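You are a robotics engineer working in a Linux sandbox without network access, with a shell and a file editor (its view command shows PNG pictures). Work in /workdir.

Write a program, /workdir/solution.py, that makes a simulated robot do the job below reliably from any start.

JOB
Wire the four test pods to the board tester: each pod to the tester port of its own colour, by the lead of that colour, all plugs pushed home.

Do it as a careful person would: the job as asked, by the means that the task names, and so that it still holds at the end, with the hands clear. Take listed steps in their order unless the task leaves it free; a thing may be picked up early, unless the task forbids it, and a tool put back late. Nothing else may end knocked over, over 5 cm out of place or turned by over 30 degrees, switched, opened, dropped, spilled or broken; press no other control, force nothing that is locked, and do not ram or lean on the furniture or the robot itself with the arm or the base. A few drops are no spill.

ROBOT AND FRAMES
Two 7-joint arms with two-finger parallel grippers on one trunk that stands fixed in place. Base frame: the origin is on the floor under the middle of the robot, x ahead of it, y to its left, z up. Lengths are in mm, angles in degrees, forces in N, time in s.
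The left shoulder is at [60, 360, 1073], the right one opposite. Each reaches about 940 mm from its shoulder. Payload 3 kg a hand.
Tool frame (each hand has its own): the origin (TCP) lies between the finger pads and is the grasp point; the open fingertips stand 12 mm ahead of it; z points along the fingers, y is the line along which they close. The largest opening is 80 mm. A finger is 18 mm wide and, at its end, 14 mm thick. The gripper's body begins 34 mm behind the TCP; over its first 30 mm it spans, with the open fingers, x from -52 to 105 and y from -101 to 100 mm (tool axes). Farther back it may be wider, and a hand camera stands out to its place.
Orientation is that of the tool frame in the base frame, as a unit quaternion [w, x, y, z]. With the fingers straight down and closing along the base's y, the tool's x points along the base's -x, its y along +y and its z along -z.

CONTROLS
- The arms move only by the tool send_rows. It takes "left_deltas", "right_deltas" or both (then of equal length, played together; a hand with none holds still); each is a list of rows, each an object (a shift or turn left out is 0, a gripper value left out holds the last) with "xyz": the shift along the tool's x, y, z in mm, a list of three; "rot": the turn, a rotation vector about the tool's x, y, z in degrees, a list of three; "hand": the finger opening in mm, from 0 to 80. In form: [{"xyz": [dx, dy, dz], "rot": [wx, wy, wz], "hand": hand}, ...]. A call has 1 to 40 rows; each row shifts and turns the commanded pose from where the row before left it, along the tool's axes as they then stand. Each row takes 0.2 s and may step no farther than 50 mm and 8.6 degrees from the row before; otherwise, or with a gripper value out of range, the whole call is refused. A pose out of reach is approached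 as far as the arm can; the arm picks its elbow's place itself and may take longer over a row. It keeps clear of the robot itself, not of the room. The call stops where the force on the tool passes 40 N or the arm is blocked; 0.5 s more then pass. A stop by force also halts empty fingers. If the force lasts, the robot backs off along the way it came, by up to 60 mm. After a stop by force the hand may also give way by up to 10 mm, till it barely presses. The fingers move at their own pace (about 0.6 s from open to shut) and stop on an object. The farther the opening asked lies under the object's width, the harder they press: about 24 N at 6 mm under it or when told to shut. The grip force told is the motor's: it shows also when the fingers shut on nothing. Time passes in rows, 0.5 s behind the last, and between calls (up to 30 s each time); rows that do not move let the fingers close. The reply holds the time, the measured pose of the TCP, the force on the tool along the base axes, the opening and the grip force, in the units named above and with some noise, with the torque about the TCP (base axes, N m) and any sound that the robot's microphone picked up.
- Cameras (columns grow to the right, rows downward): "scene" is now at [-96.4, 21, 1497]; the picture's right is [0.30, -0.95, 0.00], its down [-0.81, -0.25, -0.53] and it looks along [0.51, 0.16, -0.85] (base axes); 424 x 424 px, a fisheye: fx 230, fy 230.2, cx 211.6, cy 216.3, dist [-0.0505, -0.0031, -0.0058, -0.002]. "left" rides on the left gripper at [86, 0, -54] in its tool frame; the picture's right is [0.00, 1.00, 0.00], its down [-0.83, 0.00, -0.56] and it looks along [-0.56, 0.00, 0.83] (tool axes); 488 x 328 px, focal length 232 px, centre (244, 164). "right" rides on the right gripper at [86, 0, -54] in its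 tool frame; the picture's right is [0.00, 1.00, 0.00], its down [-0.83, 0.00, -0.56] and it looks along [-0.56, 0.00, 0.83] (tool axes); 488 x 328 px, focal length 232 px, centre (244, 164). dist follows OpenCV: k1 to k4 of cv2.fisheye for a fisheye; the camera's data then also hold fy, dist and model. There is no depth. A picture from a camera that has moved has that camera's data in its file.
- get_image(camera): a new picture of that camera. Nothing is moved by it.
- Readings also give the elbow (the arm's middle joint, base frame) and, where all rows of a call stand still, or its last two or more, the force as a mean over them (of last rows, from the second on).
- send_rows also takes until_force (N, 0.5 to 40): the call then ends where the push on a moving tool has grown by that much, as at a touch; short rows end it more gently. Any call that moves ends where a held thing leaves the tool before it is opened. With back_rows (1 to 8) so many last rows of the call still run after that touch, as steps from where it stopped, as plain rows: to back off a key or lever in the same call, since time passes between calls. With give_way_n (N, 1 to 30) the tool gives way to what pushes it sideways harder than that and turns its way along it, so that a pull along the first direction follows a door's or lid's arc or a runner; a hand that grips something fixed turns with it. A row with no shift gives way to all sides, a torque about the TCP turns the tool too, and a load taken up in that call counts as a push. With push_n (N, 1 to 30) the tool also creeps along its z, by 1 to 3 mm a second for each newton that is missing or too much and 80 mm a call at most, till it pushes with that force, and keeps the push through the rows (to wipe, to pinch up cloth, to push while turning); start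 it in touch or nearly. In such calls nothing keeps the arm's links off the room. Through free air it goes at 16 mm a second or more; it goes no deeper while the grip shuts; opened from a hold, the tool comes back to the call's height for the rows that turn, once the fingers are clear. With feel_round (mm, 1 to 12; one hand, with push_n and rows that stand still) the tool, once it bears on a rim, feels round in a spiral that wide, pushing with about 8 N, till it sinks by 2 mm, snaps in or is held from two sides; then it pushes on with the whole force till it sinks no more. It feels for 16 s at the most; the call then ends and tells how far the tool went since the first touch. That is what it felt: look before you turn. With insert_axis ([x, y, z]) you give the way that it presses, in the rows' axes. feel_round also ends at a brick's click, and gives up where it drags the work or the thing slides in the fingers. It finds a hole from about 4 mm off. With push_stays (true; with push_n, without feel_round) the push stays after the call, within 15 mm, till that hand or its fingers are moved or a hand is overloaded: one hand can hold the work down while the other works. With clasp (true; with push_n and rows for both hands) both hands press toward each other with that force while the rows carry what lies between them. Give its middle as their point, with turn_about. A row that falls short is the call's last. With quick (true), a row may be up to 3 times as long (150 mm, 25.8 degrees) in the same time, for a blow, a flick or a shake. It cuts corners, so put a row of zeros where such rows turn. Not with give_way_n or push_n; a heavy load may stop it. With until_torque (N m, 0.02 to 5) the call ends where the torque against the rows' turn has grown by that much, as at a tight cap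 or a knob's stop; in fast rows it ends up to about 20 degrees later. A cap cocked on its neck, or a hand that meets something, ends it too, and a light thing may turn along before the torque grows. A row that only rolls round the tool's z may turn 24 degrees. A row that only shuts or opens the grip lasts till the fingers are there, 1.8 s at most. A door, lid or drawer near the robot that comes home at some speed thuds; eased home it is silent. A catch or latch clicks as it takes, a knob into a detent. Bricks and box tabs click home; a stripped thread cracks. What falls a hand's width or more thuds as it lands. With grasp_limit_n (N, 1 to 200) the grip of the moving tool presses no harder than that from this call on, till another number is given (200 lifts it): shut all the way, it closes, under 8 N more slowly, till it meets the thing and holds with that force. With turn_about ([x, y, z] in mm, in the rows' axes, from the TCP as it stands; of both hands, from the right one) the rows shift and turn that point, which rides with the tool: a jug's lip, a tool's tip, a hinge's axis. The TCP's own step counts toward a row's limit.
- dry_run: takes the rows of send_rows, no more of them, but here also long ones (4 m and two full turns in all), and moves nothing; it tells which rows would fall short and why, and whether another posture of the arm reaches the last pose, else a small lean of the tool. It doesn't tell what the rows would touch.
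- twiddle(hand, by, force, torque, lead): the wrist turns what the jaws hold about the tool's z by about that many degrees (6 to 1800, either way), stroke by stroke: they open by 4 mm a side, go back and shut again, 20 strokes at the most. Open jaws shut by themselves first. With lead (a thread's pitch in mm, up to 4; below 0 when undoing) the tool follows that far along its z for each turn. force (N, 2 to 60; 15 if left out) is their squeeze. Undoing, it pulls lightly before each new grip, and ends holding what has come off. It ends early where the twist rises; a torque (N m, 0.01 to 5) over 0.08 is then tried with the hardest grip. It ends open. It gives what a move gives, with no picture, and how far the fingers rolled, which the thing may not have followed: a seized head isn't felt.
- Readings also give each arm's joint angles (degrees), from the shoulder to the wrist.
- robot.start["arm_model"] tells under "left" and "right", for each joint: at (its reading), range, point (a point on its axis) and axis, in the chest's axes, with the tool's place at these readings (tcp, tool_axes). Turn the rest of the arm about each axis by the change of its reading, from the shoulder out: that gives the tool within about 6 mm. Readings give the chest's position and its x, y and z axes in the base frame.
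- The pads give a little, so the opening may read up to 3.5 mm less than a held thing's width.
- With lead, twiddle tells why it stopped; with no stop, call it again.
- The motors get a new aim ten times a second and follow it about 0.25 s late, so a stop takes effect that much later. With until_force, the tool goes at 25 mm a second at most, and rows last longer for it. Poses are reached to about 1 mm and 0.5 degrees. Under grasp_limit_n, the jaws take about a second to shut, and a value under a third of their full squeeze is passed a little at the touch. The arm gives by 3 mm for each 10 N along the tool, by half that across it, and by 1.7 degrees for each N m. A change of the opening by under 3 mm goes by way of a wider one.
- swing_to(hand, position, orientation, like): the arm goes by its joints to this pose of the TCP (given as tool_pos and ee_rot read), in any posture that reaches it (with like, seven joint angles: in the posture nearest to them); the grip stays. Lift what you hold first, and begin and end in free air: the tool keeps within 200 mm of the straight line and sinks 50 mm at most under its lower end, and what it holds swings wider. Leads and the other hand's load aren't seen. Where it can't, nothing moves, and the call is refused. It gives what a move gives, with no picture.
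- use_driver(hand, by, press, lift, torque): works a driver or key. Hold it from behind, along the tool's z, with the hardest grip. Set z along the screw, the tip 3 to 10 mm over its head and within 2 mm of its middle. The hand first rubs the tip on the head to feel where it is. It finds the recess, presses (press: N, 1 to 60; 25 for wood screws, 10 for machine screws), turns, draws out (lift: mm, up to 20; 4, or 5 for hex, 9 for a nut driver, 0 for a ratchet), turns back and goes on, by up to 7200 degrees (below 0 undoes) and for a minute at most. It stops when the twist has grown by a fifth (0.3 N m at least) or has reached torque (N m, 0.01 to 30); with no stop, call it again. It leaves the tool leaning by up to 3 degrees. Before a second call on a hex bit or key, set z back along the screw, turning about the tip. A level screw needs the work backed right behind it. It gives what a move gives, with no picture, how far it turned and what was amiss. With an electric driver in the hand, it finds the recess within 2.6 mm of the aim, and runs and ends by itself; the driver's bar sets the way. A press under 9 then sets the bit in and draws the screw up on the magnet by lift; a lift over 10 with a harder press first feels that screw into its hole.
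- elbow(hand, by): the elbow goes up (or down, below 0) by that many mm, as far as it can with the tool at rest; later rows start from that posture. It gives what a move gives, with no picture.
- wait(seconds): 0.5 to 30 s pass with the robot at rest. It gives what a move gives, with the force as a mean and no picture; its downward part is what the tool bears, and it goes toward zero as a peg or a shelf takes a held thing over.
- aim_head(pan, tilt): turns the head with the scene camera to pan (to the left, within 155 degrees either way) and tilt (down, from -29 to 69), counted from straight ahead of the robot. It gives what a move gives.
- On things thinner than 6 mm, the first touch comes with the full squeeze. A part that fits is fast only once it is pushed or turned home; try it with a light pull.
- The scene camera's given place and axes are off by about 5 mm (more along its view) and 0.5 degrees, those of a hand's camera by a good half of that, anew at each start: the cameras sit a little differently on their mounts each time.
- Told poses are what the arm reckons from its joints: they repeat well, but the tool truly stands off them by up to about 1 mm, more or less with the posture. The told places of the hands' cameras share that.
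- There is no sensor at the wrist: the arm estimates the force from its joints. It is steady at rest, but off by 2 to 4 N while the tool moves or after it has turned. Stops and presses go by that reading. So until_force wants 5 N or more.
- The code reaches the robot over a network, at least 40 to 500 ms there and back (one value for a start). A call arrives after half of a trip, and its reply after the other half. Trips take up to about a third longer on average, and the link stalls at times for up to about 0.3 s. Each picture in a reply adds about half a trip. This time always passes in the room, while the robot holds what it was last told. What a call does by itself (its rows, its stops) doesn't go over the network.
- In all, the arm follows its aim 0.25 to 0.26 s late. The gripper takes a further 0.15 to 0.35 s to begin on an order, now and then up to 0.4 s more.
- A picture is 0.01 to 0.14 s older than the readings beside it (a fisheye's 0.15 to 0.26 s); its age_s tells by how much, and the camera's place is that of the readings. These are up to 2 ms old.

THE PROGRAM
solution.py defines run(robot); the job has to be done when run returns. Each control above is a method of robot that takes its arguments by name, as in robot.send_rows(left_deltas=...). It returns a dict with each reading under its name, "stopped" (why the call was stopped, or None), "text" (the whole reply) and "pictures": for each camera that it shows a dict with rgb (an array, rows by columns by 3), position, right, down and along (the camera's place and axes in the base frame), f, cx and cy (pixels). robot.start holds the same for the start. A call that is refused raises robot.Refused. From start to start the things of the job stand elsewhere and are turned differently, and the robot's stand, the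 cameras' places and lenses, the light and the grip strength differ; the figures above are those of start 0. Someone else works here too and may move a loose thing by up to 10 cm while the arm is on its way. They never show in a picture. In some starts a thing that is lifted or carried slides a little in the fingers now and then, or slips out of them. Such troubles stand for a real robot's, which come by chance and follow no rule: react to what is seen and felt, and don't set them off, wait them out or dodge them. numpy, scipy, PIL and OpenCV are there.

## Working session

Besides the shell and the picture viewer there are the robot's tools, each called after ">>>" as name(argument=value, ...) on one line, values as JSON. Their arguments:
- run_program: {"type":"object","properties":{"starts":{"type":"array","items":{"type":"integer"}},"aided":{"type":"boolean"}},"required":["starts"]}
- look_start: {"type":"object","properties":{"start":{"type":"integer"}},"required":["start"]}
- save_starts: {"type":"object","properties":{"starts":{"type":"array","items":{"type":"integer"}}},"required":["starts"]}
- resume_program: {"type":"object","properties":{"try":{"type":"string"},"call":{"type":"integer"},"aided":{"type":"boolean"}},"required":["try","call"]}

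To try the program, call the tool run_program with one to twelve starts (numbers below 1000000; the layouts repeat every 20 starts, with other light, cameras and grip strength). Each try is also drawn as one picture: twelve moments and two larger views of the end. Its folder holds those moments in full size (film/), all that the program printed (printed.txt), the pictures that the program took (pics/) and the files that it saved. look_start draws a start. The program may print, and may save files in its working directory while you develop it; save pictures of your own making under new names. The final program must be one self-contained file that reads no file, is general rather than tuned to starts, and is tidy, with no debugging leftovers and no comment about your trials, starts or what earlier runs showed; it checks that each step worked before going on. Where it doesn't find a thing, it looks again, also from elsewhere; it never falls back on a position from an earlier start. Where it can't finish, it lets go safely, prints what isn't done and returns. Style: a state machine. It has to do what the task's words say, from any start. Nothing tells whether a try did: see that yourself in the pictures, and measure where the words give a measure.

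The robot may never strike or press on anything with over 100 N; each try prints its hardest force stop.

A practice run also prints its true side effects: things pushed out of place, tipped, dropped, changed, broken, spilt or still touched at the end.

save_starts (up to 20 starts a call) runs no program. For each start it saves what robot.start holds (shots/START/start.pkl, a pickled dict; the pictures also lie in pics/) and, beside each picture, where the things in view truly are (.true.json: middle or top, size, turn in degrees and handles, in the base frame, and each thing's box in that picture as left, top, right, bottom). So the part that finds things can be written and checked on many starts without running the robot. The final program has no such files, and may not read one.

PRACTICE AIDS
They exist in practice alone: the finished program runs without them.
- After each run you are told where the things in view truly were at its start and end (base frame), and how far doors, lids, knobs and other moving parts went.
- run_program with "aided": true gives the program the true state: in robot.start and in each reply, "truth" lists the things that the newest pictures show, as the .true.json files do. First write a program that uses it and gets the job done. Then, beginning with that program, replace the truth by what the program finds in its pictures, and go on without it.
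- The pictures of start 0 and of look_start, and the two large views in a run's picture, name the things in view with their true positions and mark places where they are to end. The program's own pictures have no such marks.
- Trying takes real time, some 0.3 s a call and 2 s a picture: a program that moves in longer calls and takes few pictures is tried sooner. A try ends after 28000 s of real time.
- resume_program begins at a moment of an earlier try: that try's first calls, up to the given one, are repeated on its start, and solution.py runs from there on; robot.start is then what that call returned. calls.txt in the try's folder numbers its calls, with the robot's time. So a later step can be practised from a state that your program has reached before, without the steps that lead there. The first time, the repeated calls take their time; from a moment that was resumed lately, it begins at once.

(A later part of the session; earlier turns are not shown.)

View /workdir/v/a.png

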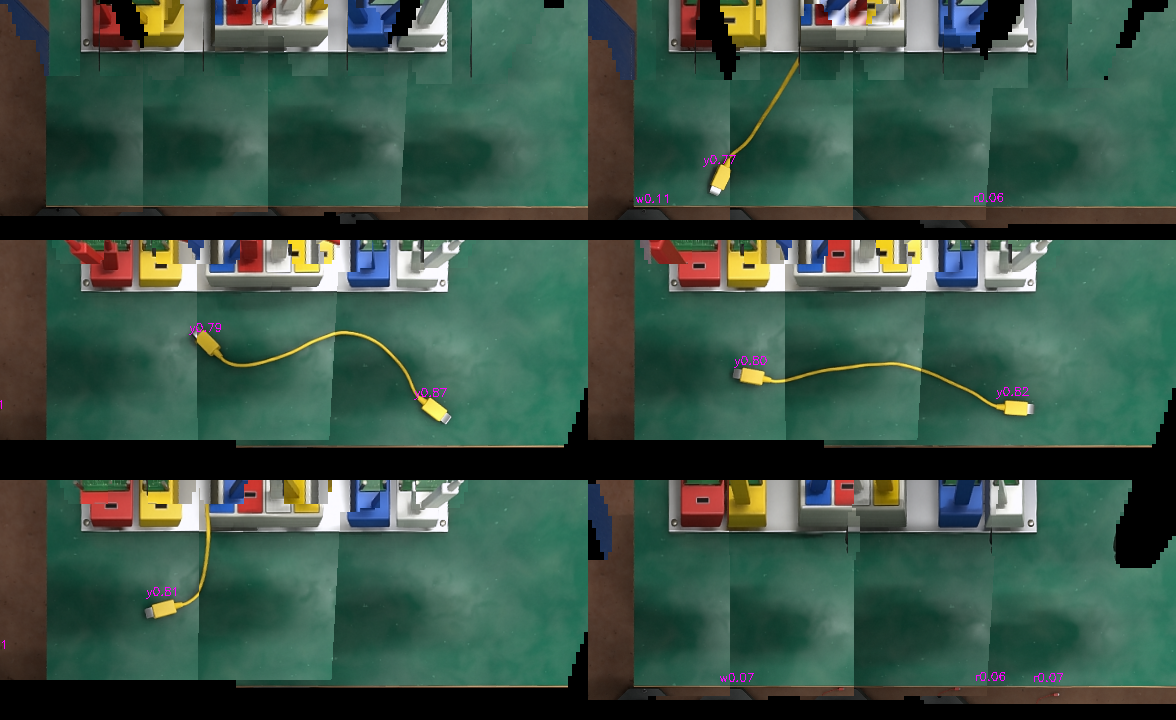

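```bash
cd /workdir && wc -l src/*.py && cat src/g_job.py
```

```text
  147 src/a_geom.py
  120 src/b_rig.py
  219 src/c_plug.py
  144 src/d_bench.py
  131 src/e_arm.py
  175 src/f_grips.py
  626 src/g_job.py
 1562 total


# ---------------------------------------------------------------- the job

class State(enum.Enum):
    SURVEY = enum.auto()    # find the sockets and calibrate the camera on them
    CHOOSE = enum.auto()    # look at the bench, pick a plug and a way to get at it
    PUSH = enum.auto()      # push a plug to where it can be taken
    GRIP = enum.auto()      # take a lying plug
    STAGE = enum.auto()     # put it down where the hand has room
    TILT = enum.auto()      # lower the hand round it
    LAY_FLAT = enum.auto()  # roll over a plug that stands on its narrow side
    CARRY = enum.auto()     # turn it upright and bring it over its socket
    INSERT = enum.auto()    # push it home
    RELEASE = enum.auto()   # let go and back away
    UNPLUG = enum.auto()    # take a seated plug out again
    TOW = enum.auto()       # pull a lead's stray end into the open
    RECOVER = enum.auto()   # get clear after a setback
    CHECK = enum.auto()     # look at all seated plugs
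    PRESS = enum.auto()     # set one straight and press it home
    FINISH = enum.auto()
    DONE = enum.auto()


@dataclass
class Task:
    """The plug in work. Without a socket it is only to be moved."""
    colour: str
    plug: Pose
    tether: tuple           # where the other end is or will be, with the least and greatest distance
    socket: int = None
    wired: set = None       # the sockets that will be filled when it is next taken
    depth: float = CLEAR_OF_RIG
    across: str = None      # the lead that it is to be lifted over
    tow: bool = False
    grip: Grip = None
    push: tuple = None
    held: Pose = None
    aside: float = 0.0
    misses: int = 0
    setting_down: bool = False


LEFT_PARK = np.array([330.0, 560.0, 1130.0])
LOOKOUTS = ((400, 100, 1180), (370, -100, 1180), (500, 0, 1230), (420, 250, 1200), (500, -250, 1200))
# Views: the camera's place in the rig's frame, its side's heading and the fingers' lean.
RIG_VIEWS = (((160, -110, 205), -Y, 10), ((0, -110, 205), -Y, 10), ((-160, -110, 205), -Y, 10),
             ((-120, -40, 225), -X, 25), ((20, -40, 225), -X, 25), ((0, -190, 150), -Y, -25),
             ((-20, -40, 225), X, 25), ((120, -40, 225), X, 25))
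BENCH_VIEWS = tuple(((x, -150, 240), -Y, 14) for x in (-170, 0, 170))
OTHER_BENCH_VIEWS = tuple(((x, -185, 190), -Y, 14) for x in (-220, -90, 90, 250))
SOCKET_VIEWS = tuple(((x, -165, 110), -Y, -25) for x in (-170, -85, 0, 85, 170))
# How far a fit may stray from its guess: along, then about the plug's axes.
NEARBY = (5.0, 5.0, 2.0, 6.0, 6.0, 15.0)
IN_HAND = (5.0, 2.0, 1.0, 1.5, 2.0, 3.0)
IN_SOCKET = (2.0, 3.0, 3.0, 3.0, 8.0, 10.0)
# The fingertips' way across and up from the top of a plug that they roll over.
ROLLING = ((0.0, -2.5), (6.0, -2.0), (13.0, -3.5), (23.0, -8.5), (27.0, -8.5), (27.0, 0.0))
# How far a seated plug may lean along the row and across it, and stand prouder than the others,
# before and after it has been pressed.
STRAIGHT, PASSABLE = (2.2, 5.0, 0.6), (4.0, 6.0, 1.0)
TRAVEL_HEIGHT = 160.0
# The most setbacks, tasks and preparing moves that a lead may take, and presses for a plug.
MOST_SETBACKS, MOST_TASKS, MOST_MOVES, MOST_PRESSES = 10, 16, 4, 3


class Job:
    def __init__(self, robot):
        self.robot, self.arm = robot, Arm(robot)
        self.rig = self.colours = self.plan = self.task = self.lead = None
        self.seated, self.crossings, self.tried = set(), [], []
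        self.loose, self.routes, self.strays, self.doubtful = {}, {}, {}, {}
        self.setbacks, self.tasks_begun, self.postponed = Counter(), Counter(), Counter()
        self.moves, self.rolls, self.presses = Counter(), Counter(), Counter()

    def step(self, state):
        try:
            return getattr(self, state.name.lower())()
        except (Setback, self.robot.Refused) as setback:
            print(f"{state.name.lower()}: {setback}")
            self.setbacks[self.lead] += 1
            if state is State.FINISH:
                return State.DONE
            return State.RECOVER if self.colours and self.setbacks[self.lead] < 2 * MOST_SETBACKS else State.FINISH

    # ---- what is known

    @property
    def bench(self):
        return self.rig.p[2]

    @property
    def front(self):
        return -self.rig.R[:, 1]

    def depth_of(self, point):
        return self.rig.to_local(point)[1]

    def socket_place(self, socket):
        return self.rig.to_world(SOCKETS[socket])

    def sockets(self, colour):
        return [socket for socket, name in enumerate(self.colours) if name == colour]

    def empty_sockets(self, colour):
        return [socket for socket in self.sockets(colour) if socket not in self.seated]

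    def lacks_plug(self, colour):
        return len(self.loose[colour]) < len(self.empty_sockets(colour))

    def anchor(self, colour):
        """A socket that the lead is already plugged into, or None."""
        return min(self.seated.intersection(self.sockets(colour)), default=None)

    def room(self, beside, wired=None):
        """The room among the loose leads but those of the colours `beside`,
        now or once the sockets `wired` are filled."""
        filled = [sorted((wired or self.seated).intersection(self.sockets(colour))) for colour in COLOURS]
        loose = [plug for colour in COLOURS if colour not in beside for plug in self.loose[colour]]
        return Room(self.rig, filled, loose)

    def lose(self, socket):
        """Notes that a plug has come out of its socket."""
        print(f"a {self.colours[socket]} plug has come out")
        self.seated.remove(socket)
        self.strays[self.colours[socket]] = self.socket_place(socket)

    def may_press(self):
        return any(self.presses[socket] < MOST_PRESSES for socket in self.doubtful)

    def holding(self, width):
        return abs(self.arm.opening - width) < 1.5

    # ---- looking

    def view_from(self, place, heading, lean):
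        return self.arm.look_from(self.rig.to_world(place), self.rig.R @ leaning(heading, lean))

    def views_from(self, row):
        """Pictures from a row of places, beginning at its nearer end."""
        return [self.view_from(*view) for view in (row[::-1] if self.rig.to_local(self.arm.aim.p)[0] > 0 else row)]

    def scan(self, leads):
        """Finds the loose plugs, looking from elsewhere if any of these leads lacks one, and how the leads lie."""
        views, self.loose = [], {colour: [] for colour in COLOURS}
        for row in (BENCH_VIEWS, OTHER_BENCH_VIEWS):
            views += self.views_from(row)
            self.plan = Plan(views, self.rig, 5.0)
            for colour in filter(self.lacks_plug, COLOURS):
                plugs = find_plugs(views[-len(row):], self.plan, colour, self.bench, len(self.empty_sockets(colour)))
                plugs.sort(key=lambda plug: self.rig.to_local(plug.p)[0])
                self.loose[colour] = max(self.loose[colour], plugs, key=len)
            if not any(map(self.lacks_plug, leads)):
                break
        self.routes = {colour: self.plan.route(colour, plugs)
                       for colour, plugs in self.loose.items() if len(plugs) == 2}
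        self.crossings = self.plan.crossings(self.routes)

    def watch(self, *guesses):
        """Looks at the lying plug from where the hand is and updates its pose."""
        view = self.arm.look()
        fits = [refit([view], guess, self.task.colour, NEARBY, (0.0, -4.0, 4.0)) for guess in guesses]
        self.task.plug, score = max(fits, key=lambda fit: fit[1])
        if score < 0.3:
            raise Setback(f"the {self.task.colour} plug is not where it was")

    def check_grip(self):
        """Looks at the plug between the fingers and updates how it sits there."""
        task, view = self.task, self.arm.look()
        plug, score = refit([view], view.tool @ task.held, task.colour, IN_HAND, (0.0, -4.0, 4.0, 8.0))
        task.held = squared(view.tool.inverse() @ plug)
        if score < 0.25 or not self.holding(PLUG_WIDTH) or not -15.0 < task.held.inverse().p[0] < -1.0:
            raise Setback(f"the {self.task.colour} plug has slipped")
        return view

    def sight(self, view):
        """Notes how far along the row the socket shows beside its reckoned place."""
        place = self.socket_place(self.task.socket)
        slot = find_slot(view, place, self.rig.R, 4.0)
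        self.task.aside = 0.0 if slot is None else (view.on_plane(slot, place[2]) - place) @ self.rig.R[:, 0]

    # ---- planning

    def sequence(self, leads):
        """The lead in work goes first, else the one next to the rig; but those that lie on it go before it."""
        def rank(colour):
            depth = sum(self.depth_of(plug.p) for plug in self.loose[colour])
            return self.postponed[colour], self.anchor(colour) is None, colour != self.lead, -depth

        leads = sorted(leads, key=rank)
        pile = leads[:1]
        while True:
            uppers = {crossing.upper for crossing in self.crossings if crossing.lower == pile[0]} - set(pile)
            above = [colour for colour in leads
                     if colour in uppers and self.postponed[colour] <= self.postponed[pile[0]]]
            if not above:
                return pile + [colour for colour in leads if colour not in pile]
            pile.insert(0, above[0])

    def pairings(self, colour):
        """For a loose lead: the plug that goes first, its socket and the other plug. That pairing
        leads which leaves the other plug on the side of its own socket, and drags it less."""
        def rank(pairing):
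            first, socket, second = pairing
            along = self.rig.R[:, 0] @ (second.p - self.socket_place(socket))
            return along * (self.rig.R[:, 0] @ (second.p - first.p)) < 0, apart(second.p, self.socket_place(socket))

        return sorted(zip(self.loose[colour], self.sockets(colour), self.loose[colour][::-1]), key=rank)

    def shift(self, colour, plug, other, **options):
        """The task of moving a plug while its lead's other end stays."""
        return Task(colour, plug, (other.p, LEAD - 60.0, LEAD), wired=set(self.seated), depth=NEAR_RIG, **options)

    def untwisting(self, colour):
        """Moves that take other leads off this one."""
        for crossing in self.crossings:
            if crossing.lower == colour:
                pinned = [other.along_lower for other in self.crossings if other.lower == crossing.upper] or [0.5]
                plugs = self.loose[crossing.upper][::-1 if crossing.along_upper > max(pinned) else 1]
                yield self.shift(crossing.upper, *plugs, across=colour)

    def preparations(self, leads):
        """Moves to make before the first of these leads is wired, so that no plug
        is left too near to the socket of its other end, or out of the hand's reach."""
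        _, socket, second = self.pairings(leads[0])[0]
        seat, wired = self.socket_place(socket), self.seated | {socket}
        if (apart(second.p, seat) < SLACK - 20.0 or not self.room(leads[:1], wired).frees(second, 4.0)
                or not self.room(COLOURS, wired).frees(second.shifted(-SPRING * self.front))):
            yield Task(leads[0], second, (seat, SLACK, TAUT + 10.0), wired=wired, depth=NEAR_RIG)
        wired = self.seated.union(self.sockets(leads[0]))
        for count, colour in enumerate(leads[1:], 2):
            for plug, other in itertools.permutations(self.loose[colour], 2):
                if not self.room(leads[:count], wired).frees(plug, 4.0):
                    yield replace(self.shift(colour, plug, other), wired=wired)

    def tasks(self, leads):
        """What may be done next for the first of these leads, the best first."""
        colour = leads[0]
        plugs, sockets, anchor = self.loose[colour], self.empty_sockets(colour), self.anchor(colour)
        if len(plugs) == 2:
            yield from self.untwisting(colour)
            yield from self.preparations(leads)
            for first, socket, second in self.pairings(colour):
                if self.depth_of(second.p) > NEAR_RIG and not self.room([colour]).frees(second):
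                    yield self.shift(colour, first, second, tow=True)
                yield Task(colour, first, (second.p, LEAD - 70.0, LEAD), socket)
        elif plugs and anchor is not None:
            yield Task(colour, plugs[0], (self.socket_place(anchor), SLACK, TAUT), sockets[0])
        elif plugs:
            end = self.strays.get(colour, plugs[0].to_world(-LEAD * X))
            if self.depth_of(end) > NEAR_RIG:
                end = end + max(0.0, self.depth_of(end)) * self.front
                yield Task(colour, plugs[0], (end, LEAD - 70.0, LEAD), wired=set(self.seated), tow=True)
            points_right = plugs[0].R[:, 0] @ self.rig.R[:, 0] > 0
            yield Task(colour, plugs[0], (end, LEAD - 70.0, LEAD), sockets[int(points_right)])

    def is_new(self, plug, way):
        """Whether this way has not yet been tried twice on the plug as it lies."""
        return sum(way == earlier and apart(plug.p, place) < 8.0 for place, earlier in self.tried) < 2

    def find_grip(self, task):
        room, grips = self.room([task.colour]), ALL_GRIPS
        if task.socket is not None and not on_edge(task.plug):
            grips = [STEEP, Grip(STEEP.lean, opening=NARROW)] + grips
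            clutter = self.plan.clutter(task.colour, task.plug.to_world(UNDER_FINGERS))
            if self.anchor(task.colour) is None and clutter < 0.02:
                grips.insert(0, LOW)
        for grip in grips:
            tool = grip.on(task.plug, self.bench)
            if (self.is_new(task.plug, grip) and room.admits(tool, grip.opening)
                    and self.arm.reaches(tool.shifted(45.0 * UP), tool)):
                return grip
        return None

    def find_push(self, task, careful):
        """A push that frees the plug; if `careful`, one that leaves the other plugs alone."""
        room, plug = self.room([task.colour] if careful else COLOURS, task.wired), task.plug
        least = 0.0 if task.wired is None else task.tether[1] - 20.0
        for start, way in pushes(plug, self.rig) if self.is_new(plug, None) else ():
            place = drawn(plug.p + way, task.tether[0], task.tether[2] + 10.0)
            end, goal = start.shifted(place - plug.p + 4.5 * unit(way)), Pose(place, plug.R)
            path = [Box(plug.toward(goal, share), BODY).skin(6.0) for share in (0.25, 0.5, 0.75, 1.0)]
            if (self.depth_of(place) > -175.0 and apart(place, task.tether[0]) > least
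                    and self.room([task.colour]).admits(start, 0.0) and room.admits(end, 0.0, 0.0)
                    and room.clearance(np.concatenate(path)) > -1.0 and room.frees(goal, 4.5)
                    and self.arm.reaches(start.shifted(45.0 * UP), start, end)):
                return start, end
        return None
< truncated lines 298-326 >
...pose(self):
        """The tool's pose with the held plug pushed home."""
        seat = seated_pose(self.rig, self.task.socket).shifted(self.task.aside * self.rig.R[:, 0])
        return seat @ self.task.held.inverse()

    # ---- moving

    def raised(self, tool, height):
        return Pose(at_height(tool.p, max(tool.p[2], self.bench + height)), tool.R)

    def descend(self, tool):
        """Brings the fingers down beside the plug."""
        self.arm.move(tool.shifted(16.0 * UP))
        if self.arm.touch(tool, 10.0) and self.arm.pose.p[2] > tool.p[2] + 2.5:
            raise Setback("the fingers met something on the way down")

    def back_away(self):
        """Takes the hand out from among the sockets, toward the robot."""
        depth = self.depth_of(self.arm.aim.p)
        if depth > -35.0:
            self.arm.drift(self.arm.aim.shifted((depth + 40.0) * self.front + 3.0 * UP), step=10.0)
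            self.arm.drift(self.raised(self.arm.aim.shifted(60.0 * self.front), 95.0), step=25.0)

    def leave(self):
        """Ends the task with the empty hand high over the bench."""
        self.task = None
        if self.rig.to_local(self.arm.aim.p)[2] < 90.0:
            self.arm.drift(self.raised(self.arm.aim, TRAVEL_HEIGHT - 20.0))
        return State.CHOOSE

    # ---- states

    def survey(self):
        left = tool_pose(self.robot.start, "left")
        self.robot.send_rows(left_deltas=[{"xyz": ((LEFT_PARK - left.p) @ left.R / 10).tolist()}] * 10)
        for place in LOOKOUTS:
            self.rig = find_rig(self.arm.look_from(np.array(place, float), leaning(-X, 5.0)))
            if self.rig is None:
                continue
            views = [self.view_from(*view) for view in RIG_VIEWS]
            self.rig, mount, counts, spread = calibrate(views, self.rig)
            colours, gains = read_colours(views, self.rig)
            if counts.min() >= 2 and spread < 0.4 and colours:
                self.colours, self.arm.mount, self.arm.gains = colours, mount, gains
                return State.CHOOSE
        return State.FINISH

    def choose(self):
        leads = [colour for colour in COLOURS if self.empty_sockets(colour)
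                 and self.setbacks[colour] < MOST_SETBACKS and self.tasks_begun[colour] < MOST_TASKS]
        if not leads:
            self.lead = None
            return State.CHECK
        self.scan([colour for colour in leads if self.anchor(colour) is not None] or leads)
        leads = self.sequence(leads)
        colour = self.lead = leads[0]
        if not self.lacks_plug(colour):
            self.strays.pop(colour, None)
        for careful in (True, False):
            for task in self.tasks(leads):
                if task.wired is not None and (self.moves[task.colour] >= MOST_MOVES or not careful):
                    continue
                task.grip = self.find_grip(task) if careful else None
                if task.grip and task.colour != colour:
                    place = self.find_place(task, task.grip.on(task.plug, self.bench))
                    task.grip = task.grip if place and apart(place.p, task.plug.p) < 95.0 else None
                if not (task.grip or task.tow or task.across):
                    task.push = self.find_push(task, careful)
                if task.grip or task.push:
                    self.task = task
                    self.tried.append((task.plug.p, task.grip))
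                    (self.tasks_begun if task.wired is None else self.moves)[task.colour] += 1
                    return State.GRIP if task.grip else State.PUSH
        for plug in self.loose[colour]:
            if self.depth_of(plug.p) > NEAR_RIG:
                self.strays[colour] = plug.p
        if self.anchor(colour) is not None and (colour in self.strays or self.postponed[colour]):
            self.tasks_begun[colour] += 1
            return State.UNPLUG
        self.postponed[colour] += 1
        self.setbacks[colour] += 1
        raise Setback(f"no {colour} plug can be had just now")

    def push(self):
        arm, (start, end), planned = self.arm, self.task.push, self.task.plug
        arm.move(self.raised(start, TRAVEL_HEIGHT), start.shifted(35.0 * UP), opening=0.0)
        self.watch(planned)
        shift = (self.task.plug.p - planned.p) * [1, 1, 0]
        self.descend(start.shifted(shift))
        arm.touch(end.shifted(shift), 10.0)
        arm.move(arm.aim.shifted(25.0 * UP + 3.0 * level(start.p - end.p)))
        return self.leave()

    def grip(self):
        task, arm = self.task, self.arm
        tool = task.grip.on(task.plug, self.bench)
        arm.move(self.raised(tool, TRAVEL_HEIGHT), tool.shifted(25.0 * UP), opening=task.grip.opening)
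        self.watch(task.plug)
        self.descend(task.grip.on(task.plug, self.bench))
        arm.grip(0.0)
        if not PLUG_THICKNESS - 1.5 < arm.opening < task.grip.opening - 2.0:
            raise Setback(f"the fingers closed to {arm.opening:.1f} mm, which is no plug")
        task.held = squared(arm.pose.inverse() @ task.plug)
        if task.grip not in (LOW, STEEP) or on_edge(task.plug) or not self.holding(PLUG_WIDTH):
            task.socket = None
        task.grip = task.grip.straight()
        if task.tow:
            return State.TOW
        return State.CARRY if task.grip == LOW and task.socket is not None else State.STAGE

    def stage(self):
        task, arm = self.task, self.arm
        width = arm.opening
        task.plug = self.find_place(task, arm.aim)
        if task.plug is None:
            raise Setback(f"there is no free place for the {task.colour} plug")
        goal = task.grip.on(task.plug, self.bench)
        if max(arm.aim.gap(goal)) > 6.0:
            lifted = self.raised(arm.aim, goal.p[2] - self.bench + 22.0)
            arm.move(lifted, self.raised(goal, lifted.p[2] - self.bench), goal.shifted(9.0 * UP), step=25.0)
        arm.touch(goal, 8.0)
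        if task.socket is not None:
            return State.TILT
        arm.grip(max(CAGE, width + 8.0))
        task.held = None
        return self.leave() if abs(width - PLUG_WIDTH) < 1.5 else State.LAY_FLAT

    def tilt(self):
        task, arm = self.task, self.arm
        if not self.holding(PLUG_WIDTH):
            raise Setback(f"the {self.task.colour} plug has slipped")
        arm.grip(0.0, force=2.0)
        arm.move(*(Grip(lean).on(task.plug, self.bench) for lean in np.linspace(STEEP.lean, LOW.lean, 8)[1:]))
        arm.grip(0.0)
        task.grip, task.held = LOW, squared(arm.pose.inverse() @ task.plug)
        return State.CARRY

    def lay_flat(self):
        """One finger's inner edge bears on the plug and draws it over; the other follows and presses it flat.
        A plug on its corner goes the short way. For one on its narrow side, the cable's twist
        mostly helps toward the robot; if it stands up again, the other way is tried."""
        task, arm = self.task, self.arm
        arm.move(arm.aim.shifted(25.0 * UP))
        self.watch(*(lying(at_height(task.plug.p, self.bench), task.plug.R[:, 0], roll) for roll in (0, 45, -45, 90)))
        across = task.plug.R[:, 1]
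        if abs(across[2]) < 0.3:
            return self.leave()
        side = across * across[2]
        if abs(across[2]) > 0.95:
            side = self.front * (-1) ** self.rolls[task.colour]
            self.rolls[task.colour] += 1
        tool = task.grip.on(task.plug, self.bench)
        way = tool.R[:, 1] * np.copysign(1.0, tool.R[:, 1] @ side)
        top = tool.shifted((self.bench + 2 * BODY[1] - finger_points(tool, 0.0)[:, 2].min()) * UP - 6.5 * way)
        arm.grip(12.0)
        arm.move(top.shifted(6.0 * UP), step=10.0)
        for ahead, rise in ROLLING:
            arm.move(top.shifted(ahead * way + rise * UP), step=2.0)
        return self.leave()

    def carry(self):
        arm = self.arm
        self.check_grip()
        gate = self.home_pose().shifted(50.0 * self.front + 60.0 * UP)
        arm.move(self.raised(arm.aim, 85.0), gate.shifted(45.0 * self.front), gate, step=30.0)
        self.sight(self.check_grip())
        hover = self.home_pose().shifted(25.0 * UP)
        arm.move(hover.shifted(30.0 * self.front + 2.0 * UP), hover, step=15.0)
        return State.INSERT

    def insert(self):
        task, arm = self.task, self.arm
        self.check_grip()
        home = self.home_pose()
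        arm.snapped = False
        arm.move(home.shifted(12.0 * UP), step=7.0)
        arm.touch(home.shifted(5.0 * UP), 7.0)
        arm.send([{}] * 2, None, push_n=22.0, feel_round=4.0, insert_axis=(-UP @ arm.aim.R).tolist())
        arm.aim = arm.pose
        if arm.snapped:
            return State.RELEASE
        task.misses += 1
        arm.move(self.raised(arm.aim, home.p[2] - self.bench + 25.0), step=7.0)
        if task.misses > 1:
            raise Setback(f"the {self.task.colour} plug has not snapped in")
        return State.INSERT

    def release(self):
        self.arm.grip(SNUG)
        self.seated.add(self.task.socket)
        self.back_away()
        return self.leave()

    def unplug(self):
        arm, colour = self.arm, self.lead
        socket = self.anchor(colour)
        seat, grasp = seated_pose(self.rig, socket), LOW.on(ORIGIN, -BODY[2])
        tool = seat @ grasp
        arm.move(tool.shifted(90.0 * self.front + 60.0 * UP), tool.shifted(35.0 * self.front + 2.0 * UP),
                 opening=SNUG - 1.0)
        if arm.touch(tool, 15.0) and arm.pose.gap(tool)[0] > 3.0:
            raise Setback(f"the fingers do not get round the seated {colour} plug")
        arm.grip(0.0)
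        self.seated.remove(socket)
        if not self.holding(PLUG_WIDTH):
            raise Setback(f"there is no {colour} plug in its socket")
        self.task = Task(colour, seat, (self.strays.get(colour, seat.p), LEAD - 70.0, LEAD), tow=True,
                         grip=LOW, held=grasp.inverse(), setting_down=True)
        arm.move(arm.aim.shifted(25.0 * UP), step=5.0)
        self.back_away()
        return State.TOW

    def tow(self):
        """Draws the lead toward the robot until its stray end is off the rig."""
        task, arm = self.task, self.arm
        stray, lifted = task.tether[0], self.raised(arm.aim, 130.0)
        way = level(self.front + 0.6 * level(lifted.p - stray))
        arm.move(lifted)
        arm.drift(Pose(at_height(stray + (LEAD + 65.0) * way, lifted.p[2]), lifted.R), step=20.0)
        if arm.opening < 2.0:
            raise Setback(f"the {task.colour} plug has slipped")
        task.tether, task.setting_down = (drawn(stray, arm.aim.p, LEAD - 25.0), *task.tether[1:]), True
        task.depth = CLEAR_OF_RIG
        self.strays.pop(task.colour, None)
        return State.STAGE

    def recover(self):
        """Puts down what is held, in a free place if that can be done, and gets the hand clear."""
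        task, arm = self.task, self.arm
        arm.send([{}] * 3, arm.aim)
        if task is not None and task.held is not None and arm.opening > 2.0:
            self.back_away()
            if not task.setting_down:
                task.socket, task.setting_down = None, True
                return State.STAGE
            spot = np.clip(self.rig.to_local(arm.aim.p), (-220.0, -180.0, 0.0), (300.0, CLEAR_OF_RIG, 200.0))
            arm.drift(Pose(self.rig.to_world(spot), arm.aim.R))
            arm.touch(Pose(at_height(arm.aim.p, self.bench + 15.0), arm.aim.R), 8.0)
        elif task is not None and task.held is not None and self.depth_of(arm.aim.p) > -100.0:
            self.strays[task.colour] = arm.aim.p
        arm.grip(arm.opening + 6.0)
        self.back_away()
        return self.leave()

    def check(self):
        if not self.seated:
            return State.FINISH
        self.arm.drift(self.raised(self.arm.aim, 100.0))
        self.arm.grip(80.0)
        views, plugs, faults, self.doubtful = self.views_from(SOCKET_VIEWS), {}, {}, {}
        for socket in sorted(self.seated):
            seat = seated_pose(self.rig, socket)
            near = sorted(views, key=lambda view: apart(view.camera.p, seat.p))[:3]
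            plug, score = refit(near, seat, self.colours[socket], IN_SOCKET)
            if score > 0.2:
                plugs[socket] = plug
                faults[socket] = [*np.degrees(abs(plug.R[:, 0] @ seat.R[:, 1:])), plug.p[2] - seat.p[2]]
            elif any(find_slot(view, self.socket_place(socket), self.rig.R, 2.0) is not None for view in near):
                self.lose(socket)
                return self.leave()
            elif not self.presses[socket]:
                self.doubtful[socket] = seat
        for socket, fault in faults.items():
            usual = np.clip(np.median([other[2] for other in faults.values()]), -1.0, 0.6)
            if any(fault - usual * UP > (PASSABLE if self.presses[socket] else STRAIGHT)):
                self.doubtful[socket] = plugs[socket]
        return State.PRESS if self.may_press() else State.FINISH

    def press(self):
        """The fingers come round the plug's sleeve, draw it upright and bear on the shoulders."""
        arm = self.arm
        socket = min(self.doubtful, key=lambda socket: self.presses[socket])
        plug = self.doubtful.pop(socket)
        self.presses[socket] += 1
        shoulders = seated_pose(self.rig, socket).to_world(-BODY[0] * X)
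        outside = edge_at(shoulders + 50.0 * self.front + 15.0 * UP, self.rig.R @ leaning(-Y, -36.0))
        arm.move(outside, opening=22.0)
        axes = self.rig.R @ leaning(-Y, self.pressing_lean(shoulders + 18.0 * self.front))
        top, entry = edge_at(shoulders, axes), edge_at(plug.to_world(-(BODY[0] + 4.5) * X), axes)
        over = Pose(at_height(top.p, entry.p[2]), axes)
        arm.move(entry.shifted(18.0 * self.front), entry, step=10.0)
        arm.move(over)
        arm.grip(8.5)
        if not arm.touch(top.shifted(-14.0 * UP), 18.0) or arm.pose.p[2] < top.p[2] - 5.0:
            self.lose(socket)
        arm.move(over, opening=14.0)
        arm.move(over.shifted(18.0 * self.front + 2.0 * UP), outside, step=12.0)
        return State.PRESS if self.may_press() else self.leave()

    def finish(self):
        if self.colours is None:
            print("not done: the tester and its pods were not found, so no lead is plugged in")
            return State.DONE
        for socket, colour in enumerate(self.colours):
            name = f"{colour} {'pod' if abs(SOCKETS[socket, 0]) > 100 else 'port of the tester'}"
            if socket not in self.seated:
                print(f"not done: the {name} has no plug")
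            elif socket in self.doubtful:
                print(f"not done: the plug in the {name} does not look pushed home")
        self.arm.grip(max(CAGE, self.arm.opening))
        self.back_away()
        self.leave()
        self.arm.drift(self.rig @ Pose(np.array([0.0, -160.0, 250.0]), leaning(-Y, 0.0)))
        return State.DONE


def run(robot):
    job, state = Job(robot), State.SURVEY
    while state is not State.DONE:
        state = job.step(state)
```

```bash
cd /workdir && cat src/a_geom.py src/e_arm.py src/f_grips.py
```

```text
"""Wires four test pods to a board tester with the leads of their colours.

The right hand does the work. It finds the sockets and calibrates its camera on
them, takes each plug off the bench with the fingers leaning, turns it upright
and pushes it home. Lengths are in mm, angles in degrees, forces in N.
"""
import enum
import itertools
import re
from collections import Counter
from dataclasses import dataclass, field, replace

import cv2
import numpy as np
from scipy import ndimage, sparse
from scipy.optimize import least_squares
from scipy.sparse import csgraph
from scipy.spatial import cKDTree
from scipy.spatial.transform import Rotation

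X, Y, UP = np.eye(3)
COLOURS = ("red", "yellow", "blue", "white")


# ---------------------------------------------------------------- geometry

def unit(v):
    v = np.asarray(v, float)
    return v / (np.linalg.norm(v, axis=-1, keepdims=True) + 1e-12)


def level(v):
    """The horizontal direction of a vector."""
    return unit([v[0], v[1], 0.0])


def at_height(p, z):
    return np.array([p[0], p[1], z], float)


def apart(a, b):
    """The distance between two points as seen from above."""
    return float(np.hypot(a[0] - b[0], a[1] - b[1]))


def cuts(starts, ends, line):
    """For each stretch and each piece of a line, as seen from above: at what share
    of the stretch they cut each other, or NaN."""
    way, piece, offset = (ends - starts)[:, None], np.diff(line, axis=0)[None], line[None, :-1] - starts[:, None]
    area = np.cross(way, piece)[..., 2]
    area[abs(area) < 1e-3] = np.nan
    share, along = np.cross(offset, piece)[..., 2] / area, np.cross(offset, way)[..., 2] / area
    return np.where((share >= 0) & (share < 1) & (along >= 0) & (along < 1), share, np.nan)


def turn(axis, degrees):
    return Rotation.from_rotvec(unit(axis) * np.radians(degrees)).as_matrix()


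@dataclass
class Pose:
    """A frame: its origin p and its axes, the columns of R."""
    p: np.ndarray
    R: np.ndarray

    def __matmul__(self, other):
        return Pose(self.p + self.R @ other.p, self.R @ other.R)

    def inverse(self):
        return Pose(-self.R.T @ self.p, self.R.T)

    def to_world(self, points):
        return np.asarray(points, float) @ self.R.T + self.p

    def to_local(self, points):
        return (np.asarray(points, float) - self.p) @ self.R

    def shifted(self, by):
        return Pose(self.p + by, self.R)

    def gap(self, other):
        """The distance and the angle to another pose."""
        angle = Rotation.from_matrix(self.R.T @ other.R).magnitude()
        return float(np.linalg.norm(self.p - other.p)), float(np.degrees(angle))

    def toward(self, other, share):
        spin = Rotation.from_matrix(self.R.T @ other.R).as_rotvec()
        return Pose(self.p + (other.p - self.p) * share,
                    self.R @ Rotation.from_rotvec(spin * share).as_matrix())


def small_move(x):
    """The pose given by a shift (mm) and a rotation vector (degrees)."""
    return Pose(np.array(x[:3], float), Rotation.from_rotvec(np.radians(x[3:6])).as_matrix())


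def leaning(heading, lean):
    """Tool axes with the camera's side toward `heading`. The fingers point down,
    leaning toward `heading` by `lean`."""
    s, c = np.sin(np.radians(lean)), np.cos(np.radians(lean))
    x, z = heading * c + UP * s, heading * s - UP * c
    return np.stack([x, np.cross(z, x), z], axis=1)


def facing(tool):
    """The heading of the camera's side of the hand."""
    return level(np.cross(UP, tool.R[:, 1]))


class View:
    """A picture of the hand's camera, with that camera's told place."""

    def __init__(self, picture):
        self.rgb = np.asarray(picture["rgb"], np.float32)
        self.f = float(picture["f"])
        self.middle = np.array([picture["cx"], picture["cy"]], float) - 0.5
        axes = np.stack([picture["right"], picture["down"], picture["along"]], axis=1)
        self.told = Pose(np.array(picture["position"], float), Rotation.from_matrix(axes).as_matrix())
        self.camera = self.told
        self.tool = None
        self.opening = 80.0

    def correct(self, mount):
        self.camera = self.told @ mount

    def project(self, points):
        q = self.camera.to_local(points)
        return self.middle + self.f * q[..., :2] / np.maximum(q[..., 2:], 1e-3)

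    def rays(self, pixels):
        q = (np.asarray(pixels, float) - self.middle) / self.f
        return np.concatenate([q, np.ones_like(q[..., :1])], axis=-1) @ self.camera.R.T

    def on_plane(self, pixels, z):
        rays = self.rays(pixels)
        return self.camera.p + rays * ((z - self.camera.p[2]) / rays[..., 2:])

    def holds(self, pixels, border=2):
        rows, columns = self.rgb.shape[:2]
        x, y = pixels[..., 0], pixels[..., 1]
        return (x > border) & (x < columns - 1 - border) & (y > border) & (y < rows - 1 - border)


def sample(image, pixels):
    """Image values at a two-dimensional array of pixel positions."""
    pixels = np.clip(pixels, -1e4, 1e4).astype(np.float32)
    return cv2.remap(image, pixels[..., 0], pixels[..., 1], cv2.INTER_LINEAR)


# ---------------------------------------------------------------- the arm

SHOULDER = np.array([60.0, -360.0, 1073.0])
STRETCH = 708.0


class Setback(Exception):
    """A step has not worked."""


def in_reach(tool):
    """Whether the wrist stays near enough to the shoulder."""
    flange = tool.to_world([0.0, 0.0, -207.0])
    inward = tool.R @ unit((SHOULDER - flange) @ tool.R * [1, 1, 0])
    return np.linalg.norm(flange + 88.0 * inward - SHOULDER) < STRETCH


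def swivel(tool):
    """The heading of the camera's side, counted on from the wrist's end stop."""
    arm, heading = tool.p - SHOULDER, facing(tool)
    stop = np.degrees(np.arctan2(arm[1], arm[0])) + 45.0
    return (np.degrees(np.arctan2(heading[1], heading[0])) - stop) % 360.0 + stop


def glide(start, goals, step, spin):
    """Rows that lead through the goals in straight lines, never turning across the end stop."""
    rows, last = [], start
    for goal in goals:
        swing = swivel(goal) - swivel(start)
        unswung = Pose(goal.p, turn(UP, -swing) @ goal.R)
        distance, tilt = start.gap(unswung)
        count = int(np.ceil(max(distance / step, (abs(swing) + tilt) / spin, 1.0)))
        for share in np.arange(1, count + 1) / count:
            pose = start.toward(unswung, share)
            pose = Pose(pose.p, turn(UP, swing * share) @ pose.R)
            delta, last = last.inverse() @ pose, pose
            rotation = Rotation.from_matrix(delta.R).as_rotvec(degrees=True)
            rows.append({"xyz": delta.p.tolist(), "rot": rotation.tolist()})
        start = goal
    return rows


def tool_pose(reply, hand):
    return Pose(np.array(reply[f"{hand}_tool_pos"], float),
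                Rotation.from_quat(np.roll(reply[f"{hand}_ee_rot"], -1)).as_matrix())


class Arm:
    """The right arm with its gripper and camera."""

    def __init__(self, robot):
        self.robot = robot
        self.reply = robot.start
        self.aim = self.pose
        self.camera = self.pose.inverse() @ View(robot.start["pictures"]["right"]).told
        self.mount = ORIGIN
        self.gains = np.ones(3, np.float32)
        self.snapped = False

    @property
    def pose(self):
        return tool_pose(self.reply, "right")

    @property
    def opening(self):
        return self.reply["right_width"]

    def send(self, rows, goal, **options):
        """Plays rows that end at `goal`. Returns why they ended early, or None."""
        for first in range(0, len(rows), 40):
            self.reply = self.robot.send_rows(right_deltas=rows[first:first + 40], **options)
            for sound in re.findall("snap|pop", str(self.reply.get("heard"))):
                self.snapped = sound == "snap"
            short = [key for key in self.reply if "out of reach" in key]
            if self.reply["stopped"] or short:
                self.aim = self.pose
                return self.reply["stopped"] or short[0]
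        self.aim = goal
        return None

    def move(self, *goals, step=40.0, spin=8.0, opening=None):
        """Goes through free air. A miss means that the robot aims elsewhere, and is made up for."""
        for _ in range(2):
            rows = glide(self.aim, goals, step, spin) + [{}]
            if opening is not None:
                rows[0]["hand"] = opening
            why = self.send(rows, goals[-1])
            if why:
                raise Setback(f"a move ended early: {why}")
            if self.pose.gap(self.aim)[0] < 4.0 or np.linalg.norm(self.reply["right_contact_force"]) > 7.0:
                return
            self.aim, goals = self.pose, goals[-1:]

    def drift(self, goal, step=40.0):
        """Goes toward a pose that need not be reached."""
        self.send(glide(self.aim, [goal], step, 8.0) + [{}, {}], goal)

    def touch(self, goal, force):
        """Creeps to `goal`, allowing for the arm's present lag. Returns whether something was met."""
        start, goal = self.aim, goal.shifted(self.aim.p - self.pose.p)
        met = self.send(glide(start, [goal], 4.0, 4.0) + [{}], goal, until_force=force) is not None
        if met:
            way = goal.p - start.p
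            self.aim = start.toward(goal, (self.pose.p - start.p) @ way / (way @ way + 1e-9))
        return met

    def grip(self, opening, force=200.0):
        self.send([{"hand": min(opening, 80.0)}, {}], self.aim, grasp_limit_n=force)

    def reaches(self, *goals):
        if not all(in_reach(goal) for goal in goals):
            return False
        reply = self.robot.dry_run(right_deltas=glide(self.aim, goals, 200.0, 40.0))
        return not any("fall short" in key for key in reply)

    def look(self):
        view = View(self.robot.get_image(camera="right")["pictures"]["right"])
        view.tool, view.opening = view.told @ self.camera.inverse(), self.opening
        view.rgb *= self.gains
        view.correct(self.mount)
        return view

    def look_from(self, place, axes):
        """A picture with the camera at `place`, or as near to it as the arm reaches."""
        tool = Pose(place - axes @ self.camera.p, axes)
        while not in_reach(tool):
            tool = tool.shifted(10.0 * level(SHOULDER - tool.p))
        self.drift(tool)
        return self.look()


# ---------------------------------------------------------------- grips and room for the hand

CAGE, NARROW, SNUG = 25.0, 21.5, 19.6
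PLUG_WIDTH, PLUG_THICKNESS = 16.1, 10.2
SEATED_AXES = np.stack([-UP, X, -Y], axis=1)
# A loose plug lies well between SLACK and TAUT from the socket of its other end: much nearer,
# the cable's twist turns it over. LEAD is a lead's length between the middles of its plugs.
SLACK, TAUT, LEAD = 215.0, 268.0, 341.0
NEAR_RIG, CLEAR_OF_RIG = -55.0, -120.0
# How far its cable may draw a loose plug toward the rig.
SPRING = 12.0

HAND = np.concatenate([Box.between(ORIGIN, low, high).skin(7.0) for low, high in (
    ((-28, -100, -105), (28, 100, -37)), ((-52, -20, -84), (-28, 20, -48)),
    ((28, -25, -95), (100, 25, -54)), ((-45, -45, -210), (45, 45, -105)))])
FINGER = np.concatenate([Box.between(ORIGIN, low, high).skin(4.0) for low, high in (
    ((-9, 0, -12), (9, 14, 12.3)), ((-11, 4, -24), (11, 21, -12)), ((-12, 8, -37), (12, 26, -24)))])
FINGER_EDGE = np.array([9.0, 0.0, 12.3])


def finger_points(tool, opening):
    finger = FINGER + [0.0, opening / 2, 0.0]
    return tool.to_world(np.concatenate([finger, finger * [1, -1, 1]]))


def edge_at(point, axes):
    """The tool's pose with the fingertips' edge on the camera's side at a point."""
    return Pose(point - axes @ FINGER_EDGE, axes)


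def seated_pose(rig, socket):
    return rig @ Pose(SOCKETS[socket] + UP * BODY[0], SEATED_AXES)


def rig_boxes(rig):
    """The plate, the tester, the pods with their boards, and all that stands beyond."""
    spans = [((-PLATE[0], PLATE[1], 0), (PLATE[0], 70, 3.5)), ((-76, -13, 0), (76, 70, 28)),
             ((-900, 150, 0), (900, 600, 200))]
    for x in SOCKETS[abs(SOCKETS[:, 0]) > 100, 0]:
        spans += [((x - 26, -16, 0), (x + 26, 70, 22)), ((x - 26, 16, 0), (x + 26, 70, 32))]
    return [Box.between(rig, low, high) for low, high in spans]


class Room:
    """What the hand must not touch: the bench, the rig, loose plugs, and the seated plugs with
    the cables that rise from them. `wired` lists the filled sockets of each lead."""

    def __init__(self, rig, wired, loose):
        self.bench = rig.p[2]
        self.boxes = rig_boxes(rig)
        for places in (SOCKETS[sockets] for sockets in wired if sockets):
            self.boxes += [Box.between(rig, place - [9, 7, 0], place + [9, 7, 50]) for place in places]
            self.boxes.append(Box.between(rig, (places[:, 0].min() - 4, 10, 0), (places[:, 0].max() + 4, 55, 150)))
        self.boxes += [Box.between(plug, (-20, -8.5, -5.5), (20, 8.5, 5.5)) for plug in loose]

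    def clearance(self, points):
        return min(box.distance(points).min() for box in self.boxes)

    def admits(self, tool, opening, margin=3.0):
        hand = tool.to_world(HAND)
        return (hand[:, 2].min() > self.bench + margin and self.clearance(hand) > margin
                and self.clearance(finger_points(tool, opening)) > margin - 2.5)

    def frees(self, plug, margin=3.0):
        """Whether the hand can take a plug here without much ado."""
        return any(self.admits(grip.on(plug, self.bench), grip.opening, margin) for grip in PLAIN_GRIPS)


@dataclass(frozen=True)
class Grip:
    """How the hand takes a lying plug: the lean of the fingers, and the heading of the
    camera's side counted from that of the plug's tip."""
    lean: float
    skew: float = 0.0
    opening: float = field(default=CAGE, compare=False)

    def straight(self):
        """This grip once the pads have turned the plug into line."""
        return Grip(self.lean, 180.0 * round(self.skew / 180.0))

    def on(self, plug, bench):
        """The tool's pose, with the fingertips just above the plug's underside."""
        ahead, gap = (np.interp(self.lean, (0.0, 30.0, 50.0), ends) for ends in ((1.5, -2.0, -5.0), (5.0, 3.8, 1.2)))
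        heading = turn(UP, self.skew) @ level(plug.R[:, 0])
        axes = leaning(heading, self.lean)
        drop = -finger_points(Pose(np.zeros(3), axes), 0.0)[:, 2].min()
        underside = plug.p[2] - abs(plug.R[2, 1:]) @ BODY[1:]
        return Pose(at_height(plug.p + ahead * heading, max(bench, underside - 1.5) + gap + drop), axes)


# Only LOW leaves room for the camera at the socket. STEEP is turned into it with the plug held;
# the others serve to move a plug.
LOW, STEEP = Grip(50.0), Grip(30.0)
LEANS = (30, 15, 0, -15)
PLAIN_GRIPS = [Grip(lean, skew, opening) for opening in (CAGE, NARROW) for skew in (0, 180) for lean in LEANS]
ALL_GRIPS = PLAIN_GRIPS + [Grip(lean, side + skew, CAGE + 0.4 * abs(skew)) for skew in (15, -15, 30, -30)
                           for side in (0, 180) for lean in LEANS]


def squared(held):
    """A plug's pose in the tool's frame once the pads have straightened it."""
    x = unit(held.R[:, 0] * [1, 0, 1])
    return Pose(held.p, np.stack([x, -Y, np.cross(x, -Y)], axis=1))


def on_edge(plug):
    return abs(plug.R[2, 1]) > abs(plug.R[2, 2])


def drawn(point, end, length):
    """Where a loose plug ends up once the other end of its cable is at `end`."""
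    return point if apart(point, end) < length else at_height(end + length * level(point - end), point[2])


def pushes(plug, rig):
    """Ways for the shut fingers to push a lying plug, from behind toward the robot or from its
    tip along its length: the tool's pose at the start, and how far the plug is to go."""
    front, axis = -rig.R[:, 1], level(plug.R[:, 0])
    side = np.cross(UP, axis) * np.copysign(1.0, np.cross(UP, axis) @ front)
    place = at_height(plug.p, rig.p[2])
    for length in (25.0, 40.0, 55.0, 70.0, 85.0):
        for share, lean in itertools.product((0.0, 0.5), (-10.0, -25.0, -32.0)) if side @ front > 0.6 else ():
            heading = level(side + share * (front - side))
            behind = 13.0 + 14.0 * np.linalg.norm(heading - side)
            yield edge_at(place - behind * side + 5.5 * UP, leaning(heading, lean)), length * side
        for lean in (0.0, -12.0) if 30.0 < length < 60.0 else ():
            yield edge_at(place + 41.0 * axis + 8.0 * side + 2.5 * UP, leaning(side, lean)), -length * axis


UNDER_FINGERS = np.array([[x, y, 0.0] for x in range(-14, 11, 4) for y in (-22, -18, -14, -10, 10, 14, 18, 22)])
UNDER_PLUG = np.array([[x, y, 0.0] for x in range(-24, 25, 4) for y in (-8, -4, 0, 4, 8)])


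@dataclass
class Fence:
    """The route of another lead, whether a moved plug is to cross it, and whether that is a must."""
    route: np.ndarray
    crossed: bool
    strict: bool

    def costs(self, start, places, heading):
        """What it costs to take a plug from `start` to each of the places."""
        crossings = np.isfinite(cuts(start.to_world([TIP_END]), places + TIP_END[0] * heading, self.route)).sum(axis=1)
        wrong = crossings % 2 != self.crossed
        if not self.strict:
            return 250.0 * wrong
        gaps = [cKDTree(self.route[:, :2]).query((places + ahead * heading)[:, :2])[0] for ahead in (0.0, TIP_END[0])]
        return np.where(wrong | (np.min(gaps, axis=0) < 14.0), np.inf, 0.0)


def staging_places(plug, colour, plan, tether, depth, fences):
    """Poses in which the plug might be laid down no nearer to the rig than `depth`, the best first.
    `tether` is a point for the lead's other end, with the least and the greatest distance from it."""
    rig, options = plan.rig, []
    spots = [rig.to_local(plug.p) * [1, 1, 0]] + [[x, y, 0] for x in range(-220, 301, 12) for y in range(-184, -50, 8)]
    spots = np.array([spot for spot in spots if -190 < spot[1] <= depth])
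    places, end, least, most = rig.to_world(spots), *tether
    spans = np.linalg.norm((places - end)[:, :2], axis=1)
    costs = (np.linalg.norm((places - plug.p)[:, :2], axis=1) + 1.5 * np.maximum(0.0, -165.0 - spots[:, 1])
             + 5.0 * np.maximum(0.0, least - spans) + 30.0 * np.maximum(0.0, spans - most))
    costs[spans > most + 12.0] = np.inf
    for swing in range(-120, 121, 15):
        heading = turn(UP, swing) @ level(plug.R[:, 0])
        if heading @ rig.R[:, 1] < 0.35:
            bends = np.degrees(np.arccos(np.clip((places - end) @ heading / (spans + 1e-9), -1.0, 1.0)))
            totals = (costs + (0.8 + abs(swing) / 100) * abs(swing) + 5.0 * np.maximum(0.0, bends - 25.0)
                      + sum(fence.costs(plug, places, heading) for fence in fences))
            options += [(total, place, heading) for total, place in zip(totals, places) if total < np.inf]
    options.sort(key=lambda option: option[0])
    options = [(cost, lying(place, heading)) for cost, place, heading in options[:1000]]
    options.sort(key=lambda option: option[0] + 600.0 * plan.clutter(colour, option[1].to_world(UNDER_FINGERS))
                 + 500.0 * plan.clutter(colour, option[1].to_world(UNDER_PLUG)))
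    return [place for _, place in options]
```

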